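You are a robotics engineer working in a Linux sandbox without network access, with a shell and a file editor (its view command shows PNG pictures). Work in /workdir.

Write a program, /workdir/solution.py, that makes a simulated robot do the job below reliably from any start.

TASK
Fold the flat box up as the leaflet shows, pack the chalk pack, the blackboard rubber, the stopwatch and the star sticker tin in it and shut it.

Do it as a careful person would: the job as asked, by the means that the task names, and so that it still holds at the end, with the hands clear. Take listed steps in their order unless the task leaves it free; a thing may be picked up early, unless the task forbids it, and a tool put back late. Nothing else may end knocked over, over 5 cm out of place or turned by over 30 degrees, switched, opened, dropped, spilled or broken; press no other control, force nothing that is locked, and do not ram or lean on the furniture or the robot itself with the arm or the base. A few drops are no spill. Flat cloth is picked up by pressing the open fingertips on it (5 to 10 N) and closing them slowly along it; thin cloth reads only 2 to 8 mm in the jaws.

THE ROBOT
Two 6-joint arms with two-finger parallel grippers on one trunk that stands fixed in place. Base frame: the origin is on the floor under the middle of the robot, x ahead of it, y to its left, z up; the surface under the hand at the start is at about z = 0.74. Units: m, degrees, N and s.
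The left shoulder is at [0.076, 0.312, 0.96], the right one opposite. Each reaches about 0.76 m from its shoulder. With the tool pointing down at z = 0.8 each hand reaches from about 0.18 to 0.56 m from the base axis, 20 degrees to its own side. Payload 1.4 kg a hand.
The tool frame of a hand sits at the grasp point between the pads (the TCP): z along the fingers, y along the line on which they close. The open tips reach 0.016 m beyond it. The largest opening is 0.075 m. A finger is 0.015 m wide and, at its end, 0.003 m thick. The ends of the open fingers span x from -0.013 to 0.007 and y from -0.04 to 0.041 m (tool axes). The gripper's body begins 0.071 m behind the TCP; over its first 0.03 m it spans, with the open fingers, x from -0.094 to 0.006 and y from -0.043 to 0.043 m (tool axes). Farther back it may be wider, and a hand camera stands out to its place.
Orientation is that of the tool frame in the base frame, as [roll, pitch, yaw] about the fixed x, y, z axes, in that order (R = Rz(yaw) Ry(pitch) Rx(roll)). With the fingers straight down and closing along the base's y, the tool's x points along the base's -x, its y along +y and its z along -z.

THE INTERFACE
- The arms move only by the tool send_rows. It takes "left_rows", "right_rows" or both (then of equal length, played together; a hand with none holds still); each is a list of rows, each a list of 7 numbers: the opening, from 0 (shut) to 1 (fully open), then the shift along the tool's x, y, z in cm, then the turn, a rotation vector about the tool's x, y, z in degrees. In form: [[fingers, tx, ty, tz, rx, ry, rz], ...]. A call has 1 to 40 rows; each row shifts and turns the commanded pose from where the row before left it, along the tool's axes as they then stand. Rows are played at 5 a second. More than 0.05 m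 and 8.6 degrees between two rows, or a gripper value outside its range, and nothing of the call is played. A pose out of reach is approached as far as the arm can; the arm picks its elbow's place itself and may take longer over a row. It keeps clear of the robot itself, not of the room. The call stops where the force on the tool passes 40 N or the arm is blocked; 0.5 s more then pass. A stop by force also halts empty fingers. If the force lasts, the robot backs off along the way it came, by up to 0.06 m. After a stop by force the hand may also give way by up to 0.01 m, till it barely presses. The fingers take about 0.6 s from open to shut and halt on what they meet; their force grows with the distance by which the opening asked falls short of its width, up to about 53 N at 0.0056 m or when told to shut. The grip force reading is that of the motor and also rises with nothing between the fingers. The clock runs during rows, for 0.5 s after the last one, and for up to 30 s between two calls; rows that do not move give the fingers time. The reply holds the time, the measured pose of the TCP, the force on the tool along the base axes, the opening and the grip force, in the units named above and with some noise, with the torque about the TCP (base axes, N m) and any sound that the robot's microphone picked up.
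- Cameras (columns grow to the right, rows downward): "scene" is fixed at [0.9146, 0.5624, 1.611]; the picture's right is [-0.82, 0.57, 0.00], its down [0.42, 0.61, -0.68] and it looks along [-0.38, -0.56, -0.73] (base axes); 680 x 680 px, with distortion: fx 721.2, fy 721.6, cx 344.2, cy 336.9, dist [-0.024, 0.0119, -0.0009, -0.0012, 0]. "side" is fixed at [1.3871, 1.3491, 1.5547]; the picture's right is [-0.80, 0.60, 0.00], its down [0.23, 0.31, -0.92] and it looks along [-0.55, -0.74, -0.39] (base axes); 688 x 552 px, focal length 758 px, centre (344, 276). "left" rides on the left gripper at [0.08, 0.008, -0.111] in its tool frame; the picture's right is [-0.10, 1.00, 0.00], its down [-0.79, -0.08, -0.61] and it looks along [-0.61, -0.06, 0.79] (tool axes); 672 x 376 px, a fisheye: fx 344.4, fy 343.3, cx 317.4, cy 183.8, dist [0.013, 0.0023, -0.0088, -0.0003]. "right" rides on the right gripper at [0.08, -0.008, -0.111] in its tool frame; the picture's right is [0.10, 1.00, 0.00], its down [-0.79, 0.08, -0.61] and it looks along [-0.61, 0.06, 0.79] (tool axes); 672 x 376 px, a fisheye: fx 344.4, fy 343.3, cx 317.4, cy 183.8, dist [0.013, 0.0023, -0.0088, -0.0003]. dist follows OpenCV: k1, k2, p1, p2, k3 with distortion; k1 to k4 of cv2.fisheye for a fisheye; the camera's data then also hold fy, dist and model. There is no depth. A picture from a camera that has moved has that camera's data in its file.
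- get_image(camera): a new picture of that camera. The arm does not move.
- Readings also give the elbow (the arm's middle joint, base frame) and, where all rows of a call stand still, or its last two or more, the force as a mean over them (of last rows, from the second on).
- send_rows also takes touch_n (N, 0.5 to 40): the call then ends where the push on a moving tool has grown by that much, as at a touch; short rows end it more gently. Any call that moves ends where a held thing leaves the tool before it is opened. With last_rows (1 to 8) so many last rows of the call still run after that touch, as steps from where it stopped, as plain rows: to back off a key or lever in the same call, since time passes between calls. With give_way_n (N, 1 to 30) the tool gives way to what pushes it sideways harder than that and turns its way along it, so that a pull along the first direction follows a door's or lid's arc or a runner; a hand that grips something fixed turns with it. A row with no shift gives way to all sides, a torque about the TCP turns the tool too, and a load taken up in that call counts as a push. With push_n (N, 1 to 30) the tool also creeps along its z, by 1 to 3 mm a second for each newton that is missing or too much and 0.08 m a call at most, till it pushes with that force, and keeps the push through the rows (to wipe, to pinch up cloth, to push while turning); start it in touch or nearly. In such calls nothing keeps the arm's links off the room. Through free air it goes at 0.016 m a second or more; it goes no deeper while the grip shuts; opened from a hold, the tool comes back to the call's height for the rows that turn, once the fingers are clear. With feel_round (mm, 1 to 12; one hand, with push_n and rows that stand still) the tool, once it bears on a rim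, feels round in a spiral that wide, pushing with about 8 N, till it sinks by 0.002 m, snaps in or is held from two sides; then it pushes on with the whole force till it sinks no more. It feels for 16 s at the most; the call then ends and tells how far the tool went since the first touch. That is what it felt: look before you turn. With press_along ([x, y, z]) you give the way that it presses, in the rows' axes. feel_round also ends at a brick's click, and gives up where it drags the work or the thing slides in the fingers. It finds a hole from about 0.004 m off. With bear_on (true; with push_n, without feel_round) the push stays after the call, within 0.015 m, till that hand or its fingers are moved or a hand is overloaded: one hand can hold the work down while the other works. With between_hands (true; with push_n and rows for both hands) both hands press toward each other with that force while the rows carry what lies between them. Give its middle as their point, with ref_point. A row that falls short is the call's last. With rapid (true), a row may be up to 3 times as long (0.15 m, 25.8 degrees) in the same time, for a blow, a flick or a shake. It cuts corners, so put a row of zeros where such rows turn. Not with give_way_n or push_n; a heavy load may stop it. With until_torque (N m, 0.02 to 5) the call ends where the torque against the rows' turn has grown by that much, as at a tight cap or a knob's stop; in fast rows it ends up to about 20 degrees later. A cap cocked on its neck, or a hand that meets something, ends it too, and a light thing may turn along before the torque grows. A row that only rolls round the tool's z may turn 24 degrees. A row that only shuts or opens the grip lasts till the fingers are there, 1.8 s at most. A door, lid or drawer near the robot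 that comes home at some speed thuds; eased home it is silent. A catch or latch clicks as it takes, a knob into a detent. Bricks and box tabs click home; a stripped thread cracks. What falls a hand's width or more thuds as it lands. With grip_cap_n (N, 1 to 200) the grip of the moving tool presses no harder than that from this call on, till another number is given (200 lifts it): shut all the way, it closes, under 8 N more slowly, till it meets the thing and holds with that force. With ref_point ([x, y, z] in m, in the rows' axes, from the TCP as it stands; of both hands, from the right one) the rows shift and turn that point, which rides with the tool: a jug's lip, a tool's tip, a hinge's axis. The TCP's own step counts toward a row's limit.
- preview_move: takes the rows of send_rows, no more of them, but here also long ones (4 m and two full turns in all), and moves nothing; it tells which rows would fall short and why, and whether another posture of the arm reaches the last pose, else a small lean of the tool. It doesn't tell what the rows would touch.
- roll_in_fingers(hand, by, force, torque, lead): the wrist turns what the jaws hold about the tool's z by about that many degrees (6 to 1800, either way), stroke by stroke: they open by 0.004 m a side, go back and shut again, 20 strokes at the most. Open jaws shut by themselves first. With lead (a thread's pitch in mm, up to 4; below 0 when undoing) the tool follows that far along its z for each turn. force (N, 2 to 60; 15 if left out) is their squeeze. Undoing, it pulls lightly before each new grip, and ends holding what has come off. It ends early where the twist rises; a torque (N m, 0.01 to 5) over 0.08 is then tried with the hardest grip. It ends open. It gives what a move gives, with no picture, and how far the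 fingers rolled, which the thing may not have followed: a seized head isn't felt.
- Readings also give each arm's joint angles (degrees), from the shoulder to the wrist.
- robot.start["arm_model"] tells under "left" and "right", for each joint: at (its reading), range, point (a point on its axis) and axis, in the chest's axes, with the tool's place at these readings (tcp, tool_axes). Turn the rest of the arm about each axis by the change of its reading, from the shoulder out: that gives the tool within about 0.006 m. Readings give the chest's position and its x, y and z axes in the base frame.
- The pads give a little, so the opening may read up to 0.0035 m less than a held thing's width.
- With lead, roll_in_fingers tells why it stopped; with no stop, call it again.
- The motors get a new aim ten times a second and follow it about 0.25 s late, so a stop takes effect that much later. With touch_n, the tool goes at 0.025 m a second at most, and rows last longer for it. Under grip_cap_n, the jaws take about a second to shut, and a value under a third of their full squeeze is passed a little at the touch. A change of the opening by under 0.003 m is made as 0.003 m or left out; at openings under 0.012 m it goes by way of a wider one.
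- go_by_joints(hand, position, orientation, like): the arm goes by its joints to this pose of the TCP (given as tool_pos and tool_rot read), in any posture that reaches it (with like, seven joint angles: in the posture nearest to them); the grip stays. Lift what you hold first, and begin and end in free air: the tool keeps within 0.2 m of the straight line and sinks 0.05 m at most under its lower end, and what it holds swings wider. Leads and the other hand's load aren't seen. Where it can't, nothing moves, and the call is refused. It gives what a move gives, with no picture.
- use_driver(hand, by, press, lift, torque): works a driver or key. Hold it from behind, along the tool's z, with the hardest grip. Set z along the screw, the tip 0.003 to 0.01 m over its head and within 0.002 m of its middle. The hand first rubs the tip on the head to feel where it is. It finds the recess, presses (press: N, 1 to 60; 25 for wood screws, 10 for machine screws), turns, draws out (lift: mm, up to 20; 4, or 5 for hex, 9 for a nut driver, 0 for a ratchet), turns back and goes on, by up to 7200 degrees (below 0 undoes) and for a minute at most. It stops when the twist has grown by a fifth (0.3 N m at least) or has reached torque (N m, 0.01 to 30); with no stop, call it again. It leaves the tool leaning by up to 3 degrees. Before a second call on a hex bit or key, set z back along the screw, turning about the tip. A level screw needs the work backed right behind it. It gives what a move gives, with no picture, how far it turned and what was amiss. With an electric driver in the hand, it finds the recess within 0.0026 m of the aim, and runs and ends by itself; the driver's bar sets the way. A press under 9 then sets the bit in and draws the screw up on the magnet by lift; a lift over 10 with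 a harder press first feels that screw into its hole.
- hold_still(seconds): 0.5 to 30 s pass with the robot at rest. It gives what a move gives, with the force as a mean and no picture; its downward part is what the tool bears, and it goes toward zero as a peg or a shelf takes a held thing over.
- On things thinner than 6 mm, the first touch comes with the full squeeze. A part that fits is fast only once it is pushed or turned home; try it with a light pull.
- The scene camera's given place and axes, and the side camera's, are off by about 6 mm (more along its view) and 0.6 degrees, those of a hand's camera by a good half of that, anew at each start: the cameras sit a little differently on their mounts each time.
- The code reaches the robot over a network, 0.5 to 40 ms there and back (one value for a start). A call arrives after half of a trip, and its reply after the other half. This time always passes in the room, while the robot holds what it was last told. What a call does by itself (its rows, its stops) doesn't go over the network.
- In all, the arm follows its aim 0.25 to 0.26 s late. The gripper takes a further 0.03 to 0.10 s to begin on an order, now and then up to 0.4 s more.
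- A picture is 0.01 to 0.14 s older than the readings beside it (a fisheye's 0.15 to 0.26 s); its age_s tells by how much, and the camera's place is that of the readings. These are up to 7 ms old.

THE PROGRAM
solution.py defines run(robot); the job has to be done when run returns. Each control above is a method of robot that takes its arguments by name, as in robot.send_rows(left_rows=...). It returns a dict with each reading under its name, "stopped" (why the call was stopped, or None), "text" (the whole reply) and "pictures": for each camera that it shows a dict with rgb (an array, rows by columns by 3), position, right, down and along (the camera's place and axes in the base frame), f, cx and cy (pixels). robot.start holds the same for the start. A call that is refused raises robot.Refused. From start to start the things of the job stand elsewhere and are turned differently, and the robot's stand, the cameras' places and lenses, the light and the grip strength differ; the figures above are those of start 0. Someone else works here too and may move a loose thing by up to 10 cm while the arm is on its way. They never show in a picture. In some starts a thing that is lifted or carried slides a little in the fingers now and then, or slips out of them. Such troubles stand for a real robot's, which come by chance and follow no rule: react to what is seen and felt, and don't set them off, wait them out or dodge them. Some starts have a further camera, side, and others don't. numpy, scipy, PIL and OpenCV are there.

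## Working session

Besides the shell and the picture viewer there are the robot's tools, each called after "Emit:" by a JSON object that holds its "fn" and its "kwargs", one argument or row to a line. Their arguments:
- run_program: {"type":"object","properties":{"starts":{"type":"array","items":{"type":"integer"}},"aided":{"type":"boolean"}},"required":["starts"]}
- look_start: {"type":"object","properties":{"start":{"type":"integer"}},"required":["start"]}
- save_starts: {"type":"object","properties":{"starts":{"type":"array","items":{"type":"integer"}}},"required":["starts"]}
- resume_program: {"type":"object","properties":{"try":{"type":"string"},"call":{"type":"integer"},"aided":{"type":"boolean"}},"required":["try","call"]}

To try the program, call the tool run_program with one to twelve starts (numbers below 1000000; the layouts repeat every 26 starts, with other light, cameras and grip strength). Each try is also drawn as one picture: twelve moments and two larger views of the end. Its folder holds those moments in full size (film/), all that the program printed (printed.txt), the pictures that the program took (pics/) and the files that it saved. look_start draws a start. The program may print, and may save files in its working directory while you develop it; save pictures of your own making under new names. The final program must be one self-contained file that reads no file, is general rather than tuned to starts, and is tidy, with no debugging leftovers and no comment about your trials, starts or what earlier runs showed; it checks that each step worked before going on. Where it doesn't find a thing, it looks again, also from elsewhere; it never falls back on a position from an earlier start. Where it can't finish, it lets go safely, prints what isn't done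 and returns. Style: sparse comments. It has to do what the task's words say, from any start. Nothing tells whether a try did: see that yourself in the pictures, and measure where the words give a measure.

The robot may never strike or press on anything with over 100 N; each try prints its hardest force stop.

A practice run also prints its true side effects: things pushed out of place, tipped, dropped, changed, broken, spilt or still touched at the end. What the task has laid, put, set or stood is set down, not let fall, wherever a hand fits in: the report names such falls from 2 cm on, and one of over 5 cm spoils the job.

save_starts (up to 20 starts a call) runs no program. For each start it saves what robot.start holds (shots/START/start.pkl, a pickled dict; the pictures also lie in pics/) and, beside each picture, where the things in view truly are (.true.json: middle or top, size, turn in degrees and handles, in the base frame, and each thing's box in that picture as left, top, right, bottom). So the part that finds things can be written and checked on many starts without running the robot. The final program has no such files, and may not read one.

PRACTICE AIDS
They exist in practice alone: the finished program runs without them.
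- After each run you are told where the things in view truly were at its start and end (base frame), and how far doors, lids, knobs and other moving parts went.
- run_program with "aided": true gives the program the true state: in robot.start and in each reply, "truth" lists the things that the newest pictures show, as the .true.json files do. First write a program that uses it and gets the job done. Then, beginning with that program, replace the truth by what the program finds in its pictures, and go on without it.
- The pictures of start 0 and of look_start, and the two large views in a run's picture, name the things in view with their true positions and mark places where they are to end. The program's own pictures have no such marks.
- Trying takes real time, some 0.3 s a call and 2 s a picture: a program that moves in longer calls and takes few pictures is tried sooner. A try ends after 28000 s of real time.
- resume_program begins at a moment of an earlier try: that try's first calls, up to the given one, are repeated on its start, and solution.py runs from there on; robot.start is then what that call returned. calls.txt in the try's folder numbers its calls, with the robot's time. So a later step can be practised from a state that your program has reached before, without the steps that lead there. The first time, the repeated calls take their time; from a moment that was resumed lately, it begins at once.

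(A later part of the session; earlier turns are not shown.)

```bash
cd /workdir && ls && wc -l core.py plan.py sight.py job.py fold.py lid.py pack.py main.py && cat x5.py && cat lid.py
```

```text
a1.py
a2.py
a3.py
bak
cal0.py
cal14.pkl
cal14b.pkl
core.py
dev.py
dev2.py
devbot.py
e1.py
e10.py
e11.py
e12.py
e13.py
e2.py
e3.py
e4.py
e5.py
e6.py
e7.py
e8.py
e9.py
ed.py
fit0.py
fit1.py
fit14.pkl
fitcol.py
fitcol2.py
fitcol3.py
fold.py
job.py
kin0.py
lay.py
lg.py
lib0.py
lib1.py
lid.py
main.py
mk.sh
mock.py
mock2.py
mos.py
old_core.py
old_plan.py
p1.py
pack.py
pics
plan.py
runs
sc.py
scan1.py
scan2.py
scan3.py
scan4.py
scan5.py
scan6.py
sheet.py
shots
show.py
sight.py
solution.py
st1.py
start0
steps.py
t1.py
t2.py
t3.py
t4.py
t5.py
t6.py
t7.py
t8.py
t9.py
tl.py
v
vt.py
x1.py
x2.py
x3.py
x4.py
x5.py
   303 core.py
   236 plan.py
   484 sight.py
   260 job.py
   498 fold.py
   286 lid.py
   287 pack.py
    23 main.py
  2377 total
def run(robot):
    global VERBOSE
    job=begin(robot,Packer,'074_start14',949);VERBOSE=True
    try: job.close();job.withdraw()
    except Exception: print(err())
    finally: finish(job)


# ---------------------------------------------------------------- back wall and lid

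BACK_PLACE = (0.388, -0.12, -124)
FLAP_PLACES = {'right wing': (0.37, -0.115, -128), 'tuck': (0.37, -0.115, -128), 'left wing': (0.35, -0.1, -84)}
CREASING_PLACE = (0.345, -0.115, -94)
SHUTTING_PLACE = (0.368, -0.105, -103)
AJAR_FROM, NEARLY_SHUT = 135, 157
WINGS_IN = {'back': (91, 0), 'left wing': (88, 0), 'right wing': (88, 0)}
SHUT = {**WINGS_IN, 'lid': (91, 0), 'tuck': (88, 0)}
FLAP_OUT = {**WINGS_IN, 'lid': (83, 3), 'tuck': (50, 12)}
AJAR = {**WINGS_IN, 'lid': (65, 8), 'tuck': (68, 12)}
OPEN = {'back': (52, 15), 'lid': (32, 15), 'tuck': (70, 10), 'left wing': (72, 8), 'right wing': (72, 8)}


def swung(box, angle, share=0.77):
    """The box with its lid at this angle from the table; the back wall takes a share of the change till it is upright."""
    back = min(90, box.angles['back'] + (angle - swing(box)) * share)
    return box.folded({'back': back, 'lid': angle - back})


def clear(arm, paths, stages, skip=()):
    """How far each path keeps the hand, its pads apart, from the box as it stands at each of its aims."""
    balls = Sweep(arm, [aim for path in paths for aim in path]).balls[:, ABOVE_PADS].reshape(len(paths), len(stages), -1, 3)
    return np.min([(stage.distance(balls[:, i], skip) - RADII[ABOVE_PADS]).min(1) for i, stage in enumerate(stages)], 0)


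def clamping(box, s, flip, out, first_lean, last_lean):
    """A fingertip on a wing as the lid swings over. The right hand is open, so that its other finger lands on the lid."""
    name = 'right wing' if s > 0 else 'left wing'
    shut = swung(box, NEARLY_SHUT).folded({name: 92})
    reach = shut.point((72, 200, 0), 'lid') - shut.point((114.5, 264, 0), name)

    def at(angle, wing, force=0, gap=0):
        stage = swung(box, angle).folded({name: wing})
        inward = stage.frame(name)[0][:, 2]
        z = box.R @ unit(np.r_[np.tan(np.radians([-s * out, np.interp(angle, [60, 140], [first_lean, last_lean])])), -1])
        tip = stage.point((s * 114.5, 264, s - 1.5 - gap), name) - box.R @ Y * np.interp(angle, [100, 150], [0, 0.005])
        drive = box.R @ [0, np.interp(angle, [60, 100], [0, -0.7]), np.interp(angle, [75, 100, 125, 150], [0, -2, -2, -2.5])]
        push = (inward * force + drive) * (force > 0)
        if s < 0:
            x = unit(np.cross(inward, z))
            x *= np.sign(x @ box.R @ Y) * flip
            return Aim(tip, np.column_stack([x, np.cross(z, x), z]), 0, push)
        across, width = unit(unit(reach) + Z * np.interp(angle, [60, 120], [0.25, 0])), np.linalg.norm(reach)
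        z = unit(z - (z @ across) * across)
        way = -np.sign(np.cross(across, z) @ box.R @ X)
        return Aim(tip, np.column_stack([np.cross(way * across, z), way * across, z]), width, push, (0.006, -way * width / 2, 0.0135))
    return at


def on_lid(box, hold, lid, weight=0, forward=0):
    return box.aim((hold[0], 23, 54 + 64 * heading(lid)[0]), hold[1], 0, (0, -forward, -weight))


def as_blade(box, blade, y, z, force=0):
    return box.aim((blade[0], y, z), blade[1], 0, (0, force, 0))


class Lidder(Folder):
    def with_front_held(self, options, stages):
        return self.teamwork(options, lambda arm, worker, _: self.front_holder(arm, worker, stages))

    def raise_back(self):
        """Lift the box by its front to get a finger under a wing, and fold up the back wall with the lid."""
        box = self.box
        ups = [box.folded({'back': min(a, 90), 'lid': max(a - 90, 0)}) for a in np.linspace(min(swing(box) + 23, 50), 115, 9)]
        downs = [box.folded({'back': back, 'lid': 13}) for back in (90, 70, 50, 37)]

        def plan(y, lean, trail):
            def at(stage, force=0):
                z = box.R @ attitude(0, lean, np.interp(swing(stage), [65, 115], [0, trail]))[:, 2]
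                _, along, inward = stage.frame('lid')[0].T
                across = unit(np.cross(along, z))
                tip = stage.point((138, y, 0), 'lid') + 0.04 * (z - max(z @ inward, 0) * inward)
                return Aim(tip, np.column_stack([np.cross(across, z), across, z]), SPAN, force * across, TIP - Y * SPAN / 2)

            up = [at(ups[0])] + [at(stage, 3) for stage in ups]
            down = [at(stage, force) for stage, force in zip(downs, (1.5, 1, 0, 0))]
            return up[0].but(box.R @ X * 0.042), up, down + [backed(down[-1], 0.07)]

        options = []
        for y, lean, trail in product((210, 240), (48, 42), (0, 15, 30)):
            beside, up, down = parts = plan(y, lean, trail)
            gap = clear(self.right, [up[1:]], ups, ['right wing'])[0]
            options.append((self.right, [beside, *up[1::2], down[-1]], max(-gap, 0) + 4e-4 * (48 - lean) + 1e-4 * trail, parts))
        room, arm, (beside, up, down), grip = self.with_front_held(options, ups[-1:])
        yield room
        self.approach({self.left: backed(grip, 0.05), arm: beside.but(0.05 * Z)})
        take(self.left, grip)
        arm.move(beside)
        held = slack(self.left.aim)
        self.left.move(about(held, box.point((0, -86.5, 0)), box.R @ X, 8).but(0.03 * Z))
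        arm.move(up[0])
        self.expect({'back': (40, 25), 'lid': (12, 10)})
        self.left.move(held, held.but(force=-12 * Z))
        arm.move(*up)
        self.bot.wait(8)
        arm.move(*down)
        let_go(self.left)

    def fold_flap(self, name):
        """Take a wing or the tuck flap by its faces and bend it well over, swinging the lid where that makes room."""
        box, now, out = self.box, self.box.angles[name], PANELS[name][1]
        arm = self.left if 'left' in name else self.right
        if name == 'tuck':
            spots, along, slants, swings = [(-20, 318), (20, 318)], X, range(30, 106, 15), (-20, 0, 20)
        else:
            spots, along, slants, swings = [(117 * out[0], y) for y in (225, 250)], Y, (40, 55, 70, 90), (0, 20, 40)
        grips = []
        for spot, slant, flip in product(spots, slants, (1, -1)):
            z = -heading(slant)[:2] @ [along, out]
            grips.append(((*spot, MID), np.column_stack([np.cross(flip * Z, z), flip * Z, z])))
        options = []
        for top, change in product((136, 128, 119), swings):
            stages = [swung(box, swing(box) + change * t, 0.7).folded({name: now + (top - now) * t}) for t in np.linspace(0, 1, 6)]
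            stages.append(box.folded({name: SET * top}))
            paths = [[stage.aim(*grip, name=name) for stage in stages] for grip in grips]
            for grip, path, gap in zip(grips, paths, clear(arm, paths, stages, [name])):
                cost = 5e-5 * abs(change) + 4e-4 * (136 - top) + 2 * max(-0.001 - gap, 0)
                ends = [backed(path[i], 0.035, width=0.05) for i in (0, -1)]
                options.append((arm, path[::2] + path[5:6] + ends, cost, (grip, top, change)))
        room, _, (grip, top, change), hold = self.with_front_held(options, [swung(box, swing(box) + max(swings))])
        yield room

        def at(angle, share):
            return swung(box, swing(box) + change * share, 0.7).folded({name: angle}).aim(*grip, name=name)

        first = at(now, 0).but(width=0.05)
        self.approach({arm: backed(first, 0.035), self.other(arm): backed(hold, 0.05)})
        take(self.other(arm), hold, 6)
        self.expect({name: (now, 20), 'back': (box.angles['back'], 8), 'lid': (box.angles['lid'], 6)})
        take(arm, first)
        self.expect({name: (SET * top, 45), 'back': (box.angles['back'], 8), 'lid': (box.angles['lid'], 6)})
        arm.move(*[at(now + (top - now) * t, t) for t in np.linspace(0, 1, 16)])
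        self.bot.wait(20)
        arm.move(*[at(top * (SET + (1 - SET) * t), t) for t in np.linspace(1, 0, 7)])
        let_go(arm, 40, 0.035)
        let_go(self.other(arm))

    def crease_lid(self, top=131):
        """Push the lid well past upright and hold it there, so that it springs back less once it is shut."""
        box, start = self.box, swing(self.box)

        def plan(camera, x):
            def at(angle, force=0, gap=0):
                lean = np.interp(angle, [46, 90, 120], [25, 0, -5])
                along, inward = box.R @ rising(max(angle, 90 + lean), Y)[0], box.R @ rising(max(angle, 90 + lean), Y)[1]
                depth, off = np.interp(angle, [110, 170], [22, 55]), np.interp(angle, [90, 140], [5.5, 1]) + gap
                p = swung(box, angle, 1).point((x, 299, 0), 'lid') - (depth * along + off * inward) * MM
                return Aim(p, box.R @ attitude(camera, lean, -90), 0, force * inward)
            return at

        options = []
        for camera, x in product((0, 180), (35, 50, 70)):
            at = plan(camera, x)
            options.append((self.right, [at(start, 0, 15).but(0.04 * Z)] + [at(a) for a in np.linspace(start, top, 5)], 0, at))
        room, arm, at, hold = self.with_front_held(options, [swung(box, top - 6)])
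        yield room
        self.approach({arm: at(start, 0, 15).but(0.04 * Z), self.left: backed(hold, 0.05)})
        take(self.left, hold, 6)
        self.expect({'back': (46, 12), 'lid': (20, 10)})
        arm.move(at(start, 0, 15), *[at(a, 2) for a in np.linspace(start, top, 12)])
        self.bot.wait(25)
        self.goes['crease'] += 1
        arm.move(*[at(a, 1) for a in np.linspace(top, 80, 8)], at(70), at(65, 0, 10), at(65, 0, 10).but(0.05 * Z))
        let_go(self.left)

    def shut_lid(self):
        left, right, box = self.left, self.right, self.box
        clamps, rooms = zip(*(self.best_clamp(arm) for arm in self.arms)) if swing(box) < AJAR_FROM else ((), ())
        room, blade, hold = self.tucking_pair()
        yield min([room, *rooms])
        if clamps:
            self.swing_over(dict(zip(self.arms, clamps)))
            self.hand_over()
        else:
            self.approach({right: on_lid(box, hold, 65).but(0.04 * Z)})
        right.busy = True
        self.watch_lid()
        right.move(on_lid(self.box, hold, 65, 4 * (swing(self.box) < 162)), step=0.012)
        self.go({left: as_blade(self.box, blade, -116, 85)})
        self.tuck_in(blade, hold)
        self.expect(SHUT, FLAP_OUT, AJAR, OPEN)
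        right.move(on_lid(self.box, hold, 92, 20, 1))
        self.bot.wait(15)
        right.move(*lift_off(right))

    def best_clamp(self, arm):
        start, wing = swing(self.box), self.box.angles[f'{arm.name} wing']
        choices = [c for c in product((1, -1), (20, 30), (0, 15, 30, 42), (0, 10, 20)) if c[3] <= c[2]]
        options = [clamping(self.box, -arm.side, *choice) for choice in choices]
        paths = [[at(start, wing, 0, 30)] + [at(a, 92, 10) for a in np.linspace(start, NEARLY_SHUT, 6)] for at in options]
        room = margins(arm, paths, self.around)
        best = np.argmax(np.minimum(room, 0.02) - [5e-5 * sum(choice[1:]) for choice in choices] + self.whims(len(room)))
        return options[best], room[best]

    def tucking_pair(self):
        """A blade and a hold on the lid, nearly in line so that the box doesn't turn between them, and their room."""
        box, options = self.box.at(self.box.point((0, -8, 0)), self.box.yaw), []
        for x, camera, lean in product((-45, -25, -5), (165, 180, 195), (10, 15)):
            blade = x, attitude(camera, lean, -90)
            path = [as_blade(box, blade, *stop) for stop in ((-116, 85), (-68, 75, 5), (-71, 46, 5))]
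            options.append((self.left, path, 3e-4 * (15 - lean) + 1e-4 * abs(camera - 180), blade))

        def in_line(arm, worker, push):
            choices = list(product((10, 30, 50), range(195, 400, 30), (10, 22, 34), (45, 90)))
            holds = [(box.local(push)[0] + off, attitude(*turned)) for off, *turned in choices]
            room = margins(arm, [[on_lid(box, hold, 65, 5, 4), on_lid(box, hold, 82, 20, 4)] for hold in holds], self.around, worker)
            best = np.argmax(np.minimum(room, 0.02) - [2e-4 * (off + lean + abs(camera - 270) / 5) for off, camera, lean, _ in choices])
            return holds[best], room[best]

        room, _, blade, hold = self.teamwork(options, in_line)
        return room, blade, hold

    def swing_over(self, clamps):
        """Swing the lid over between two fingertips that press its wings in."""
        box, start = self.box, swing(self.box)
        wings = {arm: box.angles[f'{arm.name} wing'] for arm in self.arms}
        self.approach({arm: at(start, wings[arm]).but(box.R @ X * -arm.side * 0.035) for arm, at in clamps.items()})
        angles = [a for a in (65, 72, 80, 90, 100, 110, 118, 126, 134, 142, 150, NEARLY_SHUT) if a > start]
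        over = [(a, np.interp(a, [90, 120], [86, 93]), np.interp(a, [80, 120, 142, 158], [5, 8, 8, 6])) for a in angles]
        self.box = box.at(box.point((0, -6, 0)), box.yaw)
        self.expect(AJAR, FLAP_OUT, OPEN)
        self.bot.move({arm: [at(start, wings[arm], 0, 6), at(start, wings[arm]), at(start, 80, 3), at(start, 86, 5),
                             *[at(*stage) for stage in over]] for arm, at in clamps.items()}, step=0.04)

    def hand_over(self):
        """Take the fingertips off the wings; the right hand shuts toward its other finger, which keeps the lid down."""
        left, right, clamp, away = self.left, self.right, self.right.aim, slack(self.left.aim)

        def rear(width):
            return TIP - np.sign(clamp.at[1]) * Y * width / 2

        def hold(twist, width=clamp.width):
            return Aim(spot, turn(Z, twist) @ clamp.R, width, -4 * Z, rear(width))

        spot = right.tip(rear(clamp.width))
        right.move(hold(0).but(force=clamp.force * [1, 1, 0] - 4 * Z))
        self.bot.move({right: [hold(0), hold(15)], left: [away, away.but(self.box.R @ [-0.03, 0, 0]), away.but(self.box.R @ [-0.06, 0, 0.02])]})
        right.move(hold(50), *[hold(50, width) for width in np.linspace(clamp.width, 0, 7)], hold(50, 0))

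    def watch_lid(self):
        """Where the flap's edge is, across the front wall and upward."""
        self.expect(AJAR, FLAP_OUT, SHUT, OPEN)
        share, box, _ = self.fit(self.glance(), self.box)
        self.note('lid', share, box.angles['lid'] / 1000, box.angles['tuck'] / 1000)
        if share < 0.55 or not AJAR_FROM < swing(box) < 179:
            raise Again('the lid is not where it should be')
        self.box = box
        return box.local(box.point((0, 338.5, 0), 'tuck'))[1:]

    def tuck_in(self, blade, hold):
        """Bend the flap in by its edge and take it down behind the front wall; a flap that hangs outside is lifted first."""
        left, right = self.left, self.right

        def both(stops, *pressing):
            self.bot.move({left: [as_blade(self.box, blade, *stop) for stop in stops], right: [on_lid(self.box, hold, *pressing)]}, step=0.007)

        y, z = self.watch_lid()
        if z < 68:
            stops = (y - 14, 85), (y - 14, z - 8), (y - 2, z - 8), (-93, z - 4, 4), (-93, 74, 4), (-93, 78), (-116, 85)
            left.move(*[as_blade(self.box, (blade[0], attitude(180)), *stop) for stop in stops], step=0.008)
            y, z = self.watch_lid()
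        if z < 62:
            raise Again('the flap stays down outside')
        lid, height = swing(self.box) - 90, right.tip()[2]
        both([(y - 14, z - 8), (y - 3, z - 8)], lid, 4)
        both([(-68, z - 13, 5)], lid, 6, 4)
        for force in (5, 9):
            both([(-71, 46, force)], 77, 11, 0.7 * force)
            both([(-71, 46, force)], 80, 20, 0.7 * force)
            if force > 5 or lid + np.degrees((height - right.tip()[2]) / 0.064) > 80:
                break
            both([(-66, 55, 9)], 74, 6, 6)
        both([(-76, 47), (-79, 62), (-112, 90)], 82, 12, 1)

    def lid_flaps(self):
        self.achieve('folding up the back wall', self.raise_back, lambda now: now['back'] + now['lid'] > 42, BACK_PLACE)
        for name, place in FLAP_PLACES.items():
            self.achieve(f'folding in the {name}', lambda: self.fold_flap(name), lambda now: now[name] > 63, place)

    def close(self):
        self.achieve('creasing the lid', self.crease_lid, lambda now: self.goes['crease'], CREASING_PLACE)
        self.achieve('shutting the lid', self.shut_lid, lambda now: now['back'] + now['lid'] > 178, SHUTTING_PLACE, 5)
```

Emit:
{"fn": "resume_program", "kwargs": {
  "try": "074_start14",
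  "call": 949,
  "aided": true
}}

```text
start 14: the program ran to its end; ended at 1689 s after 258 calls; force stops 0; side effects: none; picture: runs/077_start14/film.png
truly, at the start (base frame, m): flat box middle [0.364, -0.112, 0.741], turned -132.0 degrees; chalk pack middle [0.488, 0.113, 0.754], turned 51.0 degrees; flat box inside top [0.366, -0.113, 0.743], turned -132.0 degrees; blackboard rubber middle [0.558, 0.051, 0.754], turned 44.0 degrees; stopwatch middle [0.563, 0.197, 0.753], turned 58.0 degrees; star sticker tin middle [0.633, 0.132, 0.753], turned 33.0 degrees; flat box front wall middle [0.282, -0.038, 0.741], turned to -0.0 degrees (shut 90.0, open 0.0); flat box right side middle [0.28, -0.206, 0.741], turned to 0.0 degrees (shut 90.0, open 0.0); flat box wall top middle [0.261, -0.019, 0.741], turned to -0.0 degrees (shut 90.0, open 0.0); flat box left front ear middle [0.365, 0.057, 0.741], turned to -0.0 degrees (shut 90.0, open 0.0); flat box right front ear middle [0.196, -0.131, 0.741], turned to -0.0 degrees (shut 90.0, open 0.0); flat box inner wall middle [0.241, -0.001, 0.741], turned to -0.0 degrees (shut 90.0, open 0.0); flat box back wall middle [0.447, -0.187, 0.741], turned to -0.0 degrees (shut 90.0, open 0.0); flat box left side middle [0.449, -0.018, 0.741], turned to 0.0 degrees (shut 90.0, open 0.0); flat box right back ear middle [0.362, -0.28, 0.741], turned to 0.0 degrees (shut 90.0, open 0.0); desk things tray middle [0.558, 0.119, 0.746], turned 48.0 degrees
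truly, at the end (base frame, m): flat box middle [0.42, -0.078, 0.741], turned -106.0 degrees; chalk pack middle [0.401, -0.027, 0.753], turned -104.0 degrees; flat box inside top [0.422, -0.078, 0.743], turned -106.0 degrees; blackboard rubber middle [0.458, -0.061, 0.753], turned 76.0 degrees; stopwatch middle [0.376, -0.116, 0.752], turned -24.0 degrees; star sticker tin middle [0.441, -0.141, 0.752], turned -20.0 degrees; flat box right lid wing middle [0.393, -0.172, 0.775], turned to 88.0 degrees (shut 90.0, open 0.0); flat box right side middle [0.392, -0.175, 0.766], turned to 90.3 degrees (shut 90.0, open 0.0); flat box right front ear middle [0.32, -0.123, 0.766], turned to 89.6 degrees (shut 90.0, open 0.0); flat box lid middle [0.425, -0.079, 0.794], turned to 87.6 degrees (shut 90.0, open 0.0); flat box wall top middle [0.34, -0.054, 0.791], turned to 84.0 degrees (shut 90.0, open 0.0); flat box back wall middle [0.503, -0.102, 0.766], turned to 90.0 degrees (shut 90.0, open 0.0); flat box lid flap middle [0.329, -0.051, 0.79], turned to 22.1 degrees (shut 90.0, open 0.0); flat box inner wall middle [0.344, -0.055, 0.767], turned to 95.1 degrees (shut 90.0, open 0.0); flat box front wall middle [0.337, -0.053, 0.766], turned to 89.5 degrees (shut 90.0, open 0.0); desk things tray middle [0.565, 0.126, 0.746], turned 49.0 degrees
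truly, parts that move: flat box front wall turns from 90 (shut) to 0 (open) degrees: -0 at the start, -0 to 90.5 on the way, 89.5 at the end; flat box right side turns from 90 (shut) to 0 (open) degrees: 0 at the start, 0 to 90.4 on the way, 90.3 at the end; flat box wall top turns from 90 (shut) to 0 (open) degrees: -0 at the start, -0 to 84 on the way, 84 at the end; flat box left front ear turns from 90 (shut) to 0 (open) degrees: -0 at the start, -0 to 89.6 on the way, 89.6 at the end; flat box right front ear turns from 90 (shut) to 0 (open) degrees: -0 at the start, -0 to 89.6 on the way, 89.6 at the end; flat box inner wall turns from 90 (shut) to 0 (open) degrees: -0 at the start, -0 to 97.2 on the way, 95.1 at the end; flat box back wall turns from 90 (shut) to 0 (open) degrees: -0 at the start, -0 to 90.5 on the way, 90 at the end; flat box left side turns from 90 (shut) to 0 (open) degrees: 0 at the start, 0 to 90.3 on the way, 90.2 at the end
0) w0
  . #1111 d(3,11)-3 tk=22 |r (214,10,203) F(-1,1,1) w0
  look v3 s0.38 #1112 t1555 d(3,0)+0 B=92/89 lid=85/89 tk=91/22 Lw=88/88 Rw=88/88?
  . #1114 d(3,0)+0 B=89 lid=89 tk=22 |r (-12,26,133) F(5,-7,-1) w0
    lid 700 86 58
  . #1123 d(5,1)-0 lid=89 tk=22 |r (-15,22,80) F(3,-4,1) w0
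  . #1125 d(5,1)-0 lid=89 tk=22 |l (-46,-121,99) F(-3,-3,0) w0 |r (-15,22,79) F(0,-1,1) w0
    lid 671 89 88
  . #1132 d(4,6)+0 F=89 tk=38 T84 |l (-47,-116,84) F(2,3,0) w0 |r (-16,24,79) F(1,-1,2) w0
    lid 718 83 38
    the flap stays down outside
  . #1139 d(3,2)-0 F=89 T84 |l (-50,-121,126) F(-2,-1,-3) w13 |r (-17,20,78) F(0,0,1) w0
  . #1141 d(3,2)-0 F=89 T84 |l (-50,-121,147) F(-2,-3,-2) w13 |r (-17,20,78) F(1,-1,1) w0
  . #1143 d(3,2)-0 F=89 T84 |r (-7,32,117) F(0,-2,-1) w13
  . #1145 d(3,2)-0 F=89 T84 |r (-7,32,136) F(1,-1,-2) w13
  look v3 s0.41 #1150 t1606 d(2,3)-1 F=94/89 B=93/90 lid=84/86 tk=37/38 Lw=88/88 Rw=88/88?
  . #1152 d(2,3)-1 F=89 T84 |r (8,26,132) F(-5,7,0) w0
    lid 758 84 37
  . #1161 d(2,3)-0 F=89 T84 |r (4,23,81) F(-1,-1,2) w0
  . #1163 d(2,3)-0 F=89 T84 |l (-25,-119,100) F(0,1,2) w0 |r (4,22,81) F(0,1,1) w0
    lid 714 84 38
  . #1170 d(12,26)-5 F=89 B=86 lid=79 T84 |l (-26,-117,83) F(3,4,0) w0 |r (6,21,80) F(0,-1,2) w0
    lid 735 77 36
  . #1177 d(3,3)-0 F=89 lid=84 T84 |l (-23,-112,71) F(-3,-5,1) w0 |r (4,15,66) F(1,-7,3) w0
  . #1179 d(3,3)-0 F=89 lid=86 T84 |l (-24,-47,78) F(-5,-6,1) w0 |r (3,10,62) F(0,-1,4) w0
  . #1181 d(3,3)-0 F=89 lid=88 tk=24 T84 |l (-24,-49,59) F(1,2,3) w0 |r (5,9,56) F(-1,2,8) w0
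  . #1183 d(3,3)-0 F=89 lid=88 tk=8 T84 |l (-23,-49,59) F(1,1,2) w0 |r (6,9,53) F(-2,4,18) w0
  . #1185 d(3,3)-0 F=90 lid=88 tk=8 T84 |l (-26,-113,88) F(3,3,0) w0 |r (6,10,54) F(-2,2,11) w0
  . #1187 d(3,3)-0 F=90 tk=8 T84 |r (6,10,52) F(1,-2,22) w0
  . #1188 d(3,3)-0 F=90 tk=7 T84 |r (6,10,52) F(1,-2,23) w0
  . #1190 d(3,3)-0 F=90 lid=88 tk=22 T84 |r (3,22,120) F(0,-1,-2) w0
  look v3 s0.42 #1195 t1669 d(2,4)-0 F=95/90 B=91/90 lid=87/88 tk=63/22 Lw=87/88 Rw=88/88?
  . #1197 d(2,4)-0 F=90 tk=22 T84 |l (-27,-126,128) F(-1,0,-2) w13
  . #1199 d(2,4)-0 F=90 tk=22 T84 |l (-28,-127,147) F(0,1,-4) w13
  . #1201 d(2,4)-0 F=90 tk=22 T84 |r (13,35,160) F(0,-2,-3) w13
  . #1203 d(2,4)-0 F=90 tk=22 T84 |r (14,35,181) F(0,-1,-3) w13
  . #1205 d(2,4)-0 F=90 tk=22 T84 |l (-461,-219,204) F(-3,3,2) w13
  . #1207 d(2,4)-0 F=90 tk=22 T84 |r (361,21,205) F(1,4,2) w13
real s 572 {'preview_move': 89, 'send_rows': 211, 'hold_still': 113, 'get_image': 62} cpu 98
```

```bash
cd /workdir && sed -E 's/ (LB|RB|F|I|Lw|Rw)=(8[6-9]|9[0-6])//g; s/ T84//' runs/077_start14/printed.txt | cut -c1-200 | head -100
```

```text
shutting the lid at (355,-120,272)
  . #951 d(4,1)-0 B=46 lid=20 Lw=70 |l (-99,-87,199) F(-1,-1,-4) w30
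  . #953 d(4,1)-0 lid=20 Lw=70 |l (-76,-82,90) F(-9,-6,0) w36
  . #955 d(4,1)-0 B=46 Lw=70 |r (307,-29,204) F(2,5,2) w0
  . #959 d(4,1)-0 B=46 Lw=70 |l (-77,-84,25) F(1,1,0) w36
  . #961 d(4,3)-0 B=44 Lw=70 |l (-78,-85,23) F(1,2,2) w9
  . #963 d(4,5)+0 B=44 Lw=70 |l (-77,-85,22) F(0,-1,6) w9
  . #965 d(4,5)+0 B=44 Lw=70 |l (-77,-83,78) F(-1,0,-3) w30
  look v3 s0.70 #970 t1350 d(3,3)-1/90 lid=16/20
  . #972 d(3,3)-1 B=44 lid=20 Lw=70 T83 |l (-79,-81,203) F(3,3,0) w30
  . #974 d(3,3)-1 B=44 lid=20 Lw=70 |l (-147,159,204) F(-4,-14,-3) w0
  . #976 d(3,3)-1 B=44 lid=20 Lw=70 |l (-147,157,167) F(0,0,0) w0
  . #978 d(3,3)-1 B=44 lid=20 Lw=70 |r (134,198,175) F(0,-10,-3) w72
  . #982 d(2,9)-0 Rw=107 T83 |l (-94,-42,85) F(-2,3,1) w0 |r (93,-34,92) F(4,2,7) w72
  . #984 d(0,9)-0 lid=62 Lw=99 Rw=105 T83 |r (69,32,84) F(6,-2,-2) w72
  . #986 d(0,9)-0 |l (-161,-38,104) F(2,7,-1) w0 |r (72,32,81) F(2,-4,4) w72
  . #988 d(1,9)-2 |r (77,32,78) F(3,-4,2) w0
    lid 708 63 68
  . #995 d(-51,-19)+10 lid=70 |r (-27,23,71) F(0,2,0) w0
  . #997 d(-51,-19)+10 lid=70 T83 |l (-201,-93,203) F(1,5,1) w0 |r (-28,22,71) F(-1,4,1) w0
  . #999 d(-51,-19)+10 lid=70 T83 |l (-47,-120,98) F(-7,-4,0) w0 |r (-28,22,71) F(-2,4,0) w0
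    lid 448 89 88
    the lid is not where it should be
  . #1006 d(-51,-19)+10 lid=70 T83 |l (-47,-130,126) F(-1,1,-3) w13 |r (-29,23,71) F(-2,3,1) w0
  . #1008 d(-51,-19)+10 lid=70 T83 |l (-46,-129,145) F(3,2,-2) w13 |r (-29,23,71) F(-1,4,1) w0
  . #1010 d(-50,-22)+10 lid=71 T83 |r (-18,34,112) F(-1,-1,-2) w13
  . #1012 d(-50,-22)+10 lid=71 T83 |r (-18,34,132) F(0,-1,-3) w13
  . #1019 d(-50,-22)+10 lid=71 T83 |l (-366,-95,203) F(0,4,3) w13
  . #1021 d(-50,-22)+10 lid=71 T83 |r (164,31,205) F(-3,4,2) w13
  look v3 s0.35 #1022 t1414 d(4,2)+0/90 B=94/90 lid=67/71 tk=68/68/88/88
  . #1024 d(4,2)+0 B=90 lid=71 T83 |r (-31,28,133) F(3,-6,0) w0
    lid 789 68 73
  . #1033 d(5,2)-0 lid=72 tk=68 T83 |r (-32,19,74) F(0,-1,4) w0
  . #1035 d(4,2)-0 lid=72 tk=68 T83 |l (-155,-42,201) F(-3,-3,-2) w13 |r (-32,18,74) F(0,0,3) w0
  . #1037 d(4,2)-0 lid=72 tk=68 T83 |l (-46,-119,100) F(-2,-1,1) w0 |r (-32,18,73) F(0,1,4) w0
    lid 762 70 64
  . #1044 d(2,2)-0 lid=76 tk=68 |l (-46,-105,62) F(-4,-3,1) w0 |r (-33,19,69) F(0,-1,5) w0
  . #1046 d(1,6)-1 B=88 lid=85 tk=58 T83 |l (-48,-79,62) F(-5,-11,4) w0 |r (-33,17,62) F(0,2,6) w0
  . #1048 d(1,7)-2 B=87 lid=88 tk=44 |l (-48,-78,59) F(1,-5,9) w0 |r (-32,18,59) F(0,3,10) w0
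  . #1050 d(1,7)-2 B=87 lid=89 tk=36 |l (-48,-79,58) F(1,-6,7) w0 |r (-32,18,56) F(2,1,18) w0
  . #1052 d(1,7)-2 B=87 lid=89 tk=34 |l (-46,-113,89) F(1,1,-1) w0 |r (-32,19,57) F(1,0,11) w0
  . #1054 d(1,7)-2 tk=9 |r (-31,17,51) F(1,2,24) w0
  . #1055 d(1,7)-1 tk=8 |r (-32,18,52) F(1,0,21) w0
  . #1057 d(1,7)-1 tk=26 |r (-39,23,121) F(1,-2,-3) w0
  look v3 s0.43 #1062 t1478 d(2,2)-1 B=92/88 lid=86/89 tk=50/26/88/88?
  . #1064 d(2,2)-1 B=88 lid=89 tk=26 |r (-15,29,135) F(-3,4,0) w0
    lid 663 86 48
  . #1073 d(2,1)-0 B=88 tk=26 |r (-17,23,82) F(-1,0,1) w0
  . #1075 d(2,1)-0 B=88 tk=26 |l (-26,-119,98) F(-1,-1,0) w0 |r (-17,23,82) F(-1,1,2) w0
    lid 693 86 45
  . #1082 d(12,25)-4 B=86 lid=77 tk=36 |l (-26,-117,84) F(5,4,0) w0 |r (-17,24,81) F(-2,1,2) w0
    lid 689 73 75
  . #1089 d(4,4)-1 B=86 lid=83 tk=50 |l (-29,-105,54) F(-4,-5,-1) w0 |r (-15,18,68) F(2,-6,3) w0
  . #1091 d(3,11)-3 B=86 lid=82 tk=70 |l (-35,-84,46) F(-7,-12,0) w0 |r (-17,20,68) F(1,2,6) w0
  . #1093 d(3,11)-3 B=87 lid=83 tk=68 |l (-35,-86,43) F(0,-7,3) w0 |r (-16,20,65) F(1,3,13) w0
  . #1095 d(3,11)-3 B=87 lid=84 tk=63 |l (-35,-89,42) F(1,-7,1) w0 |r (-15,19,61) F(-1,1,21) w0
  . #1097 d(3,12)-3 lid=89 tk=19 |l (-26,-113,88) F(5,4,-1) w0 |r (-15,19,55) F(-2,3,10) w0
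  . #1099 d(3,12)-3 tk=7 |r (-15,19,52) F(-1,2,22) w0
  . #1100 d(3,11)-3 tk=6 |r (-15,19,52) F(0,1,21) w0
  . #1102 d(3,11)-3 tk=22 |r (-15,23,121) F(0,-1,-2) w0
  . #1109 d(3,11)-3 tk=22 |l (-325,-71,203) F(1,3,0) w0
  . #1111 d(3,11)-3 tk=22 |r (214,10,203) F(-1,1,1) w0
  look v3 s0.38 #1112 t1555 d(3,0)+0 B=92/89 lid=85/89 tk=91/22/88/88?
  . #1114 d(3,0)+0 B=89 lid=89 tk=22 |r (-12,26,133) F(5,-7,-1) w0
    lid 700 86 58
  . #1123 d(5,1)-0 lid=89 tk=22 |r (-15,22,80) F(3,-4,1) w0
  . #1125 d(5,1)-0 lid=89 tk=22 |l (-46,-121,99) F(-3,-3,0) w0 |r (-15,22,79) F(0,-1,1) w0
    lid 671 89 88
  . #1132 d(4,6)+0 tk=38 |l (-47,-116,84) F(2,3,0) w0 |r (-16,24,79) F(1,-1,2) w0
    lid 718 83 38
    the flap stays down outside
  . #1139 d(3,2)-0 |l (-50,-121,126) F(-2,-1,-3) w13 |r (-17,20,78) F(0,0,1) w0
  . #1141 d(3,2)-0 |l (-50,-121,147) F(-2,-3,-2) w13 |r (-17,20,78) F(1,-1,1) w0
  . #1143 d(3,2)-0 |r (-7,32,117) F(0,-2,-1) w13
  . #1145 d(3,2)-0 |r (-7,32,136) F(1,-1,-2) w13
  look v3 s0.41 #1150 t1606 d(2,3)-1/89 B=93/90 lid=84/86 tk=37/38/88/88?
  . #1152 d(2,3)-1 |r (8,26,132) F(-5,7,0) w0
    lid 758 84 37
  . #1161 d(2,3)-0 |r (4,23,81) F(-1,-1,2) w0
  . #1163 d(2,3)-0 |l (-25,-119,100) F(0,1,2) w0 |r (4,22,81) F(0,1,1) w0
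    lid 714 84 38
  . #1170 d(12,26)-5 B=86 lid=79 |l (-26,-117,83) F(3,4,0) w0 |r (6,21,80) F(0,-1,2) w0
    lid 735 77 36
  . #1177 d(3,3)-0 lid=84 |l (-23,-112,71) F(-3,-5,1) w0 |r (4,15,66) F(1,-7,3) w0
  . #1179 d(3,3)-0 lid=86 |l (-24,-47,78) F(-5,-6,1) w0 |r (3,10,62) F(0,-1,4) w0
  . #1181 d(3,3)-0 lid=88 tk=24 |l (-24,-49,59) F(1,2,3) w0 |r (5,9,56) F(-1,2,8) w0
  . #1183 d(3,3)-0 lid=88 tk=8 |l (-23,-49,59) F(1,1,2) w0 |r (6,9,53) F(-2,4,18) w0
  . #1185 d(3,3)-0 lid=88 tk=8 |l (-26,-113,88) F(3,3,0) w0 |r (6,10,54) F(-2,2,11) w0
  . #1187 d(3,3)-0 tk=8 |r (6,10,52) F(1,-2,22) w0
  . #1188 d(3,3)-0 tk=7 |r (6,10,52) F(1,-2,23) w0
  . #1190 d(3,3)-0 lid=88 tk=22 |r (3,22,120) F(0,-1,-2) w0
  look v3 s0.42 #1195 t1669 d(2,4)-0/90 B=91/90 lid=87/88 tk=63/22/88/88?
  . #1197 d(2,4)-0 tk=22 |l (-27,-126,128) F(-1,0,-2) w13
  . #1199 d(2,4)-0 tk=22 |l (-28,-127,147) F(0,1,-4) w13
  . #1201 d(2,4)-0 tk=22 |r (13,35,160) F(0,-2,-3) w13
  . #1203 d(2,4)-0 tk=22 |r (14,35,181) F(0,-1,-3) w13
  . #1205 d(2,4)-0 tk=22 |l (-461,-219,204) F(-3,3,2) w13
  . #1207 d(2,4)-0 tk=22 |r (361,21,205) F(1,4,2) w13
real s 572 {'preview_move': 89, 'send_rows': 211, 'hold_still': 113, 'get_image': 62} cpu 98
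```

View /workdir/runs/077_start14/film.png

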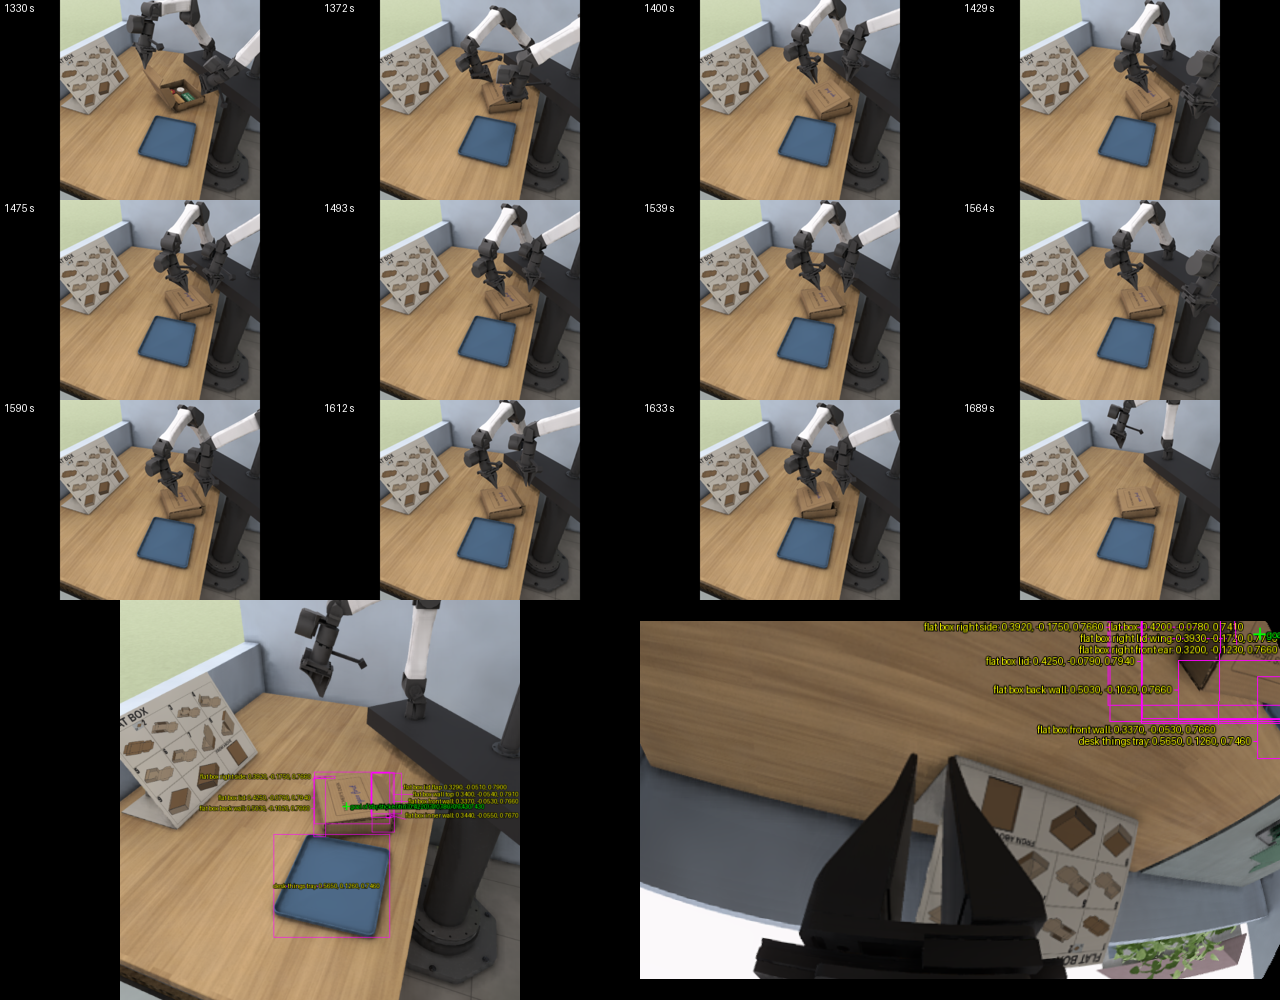

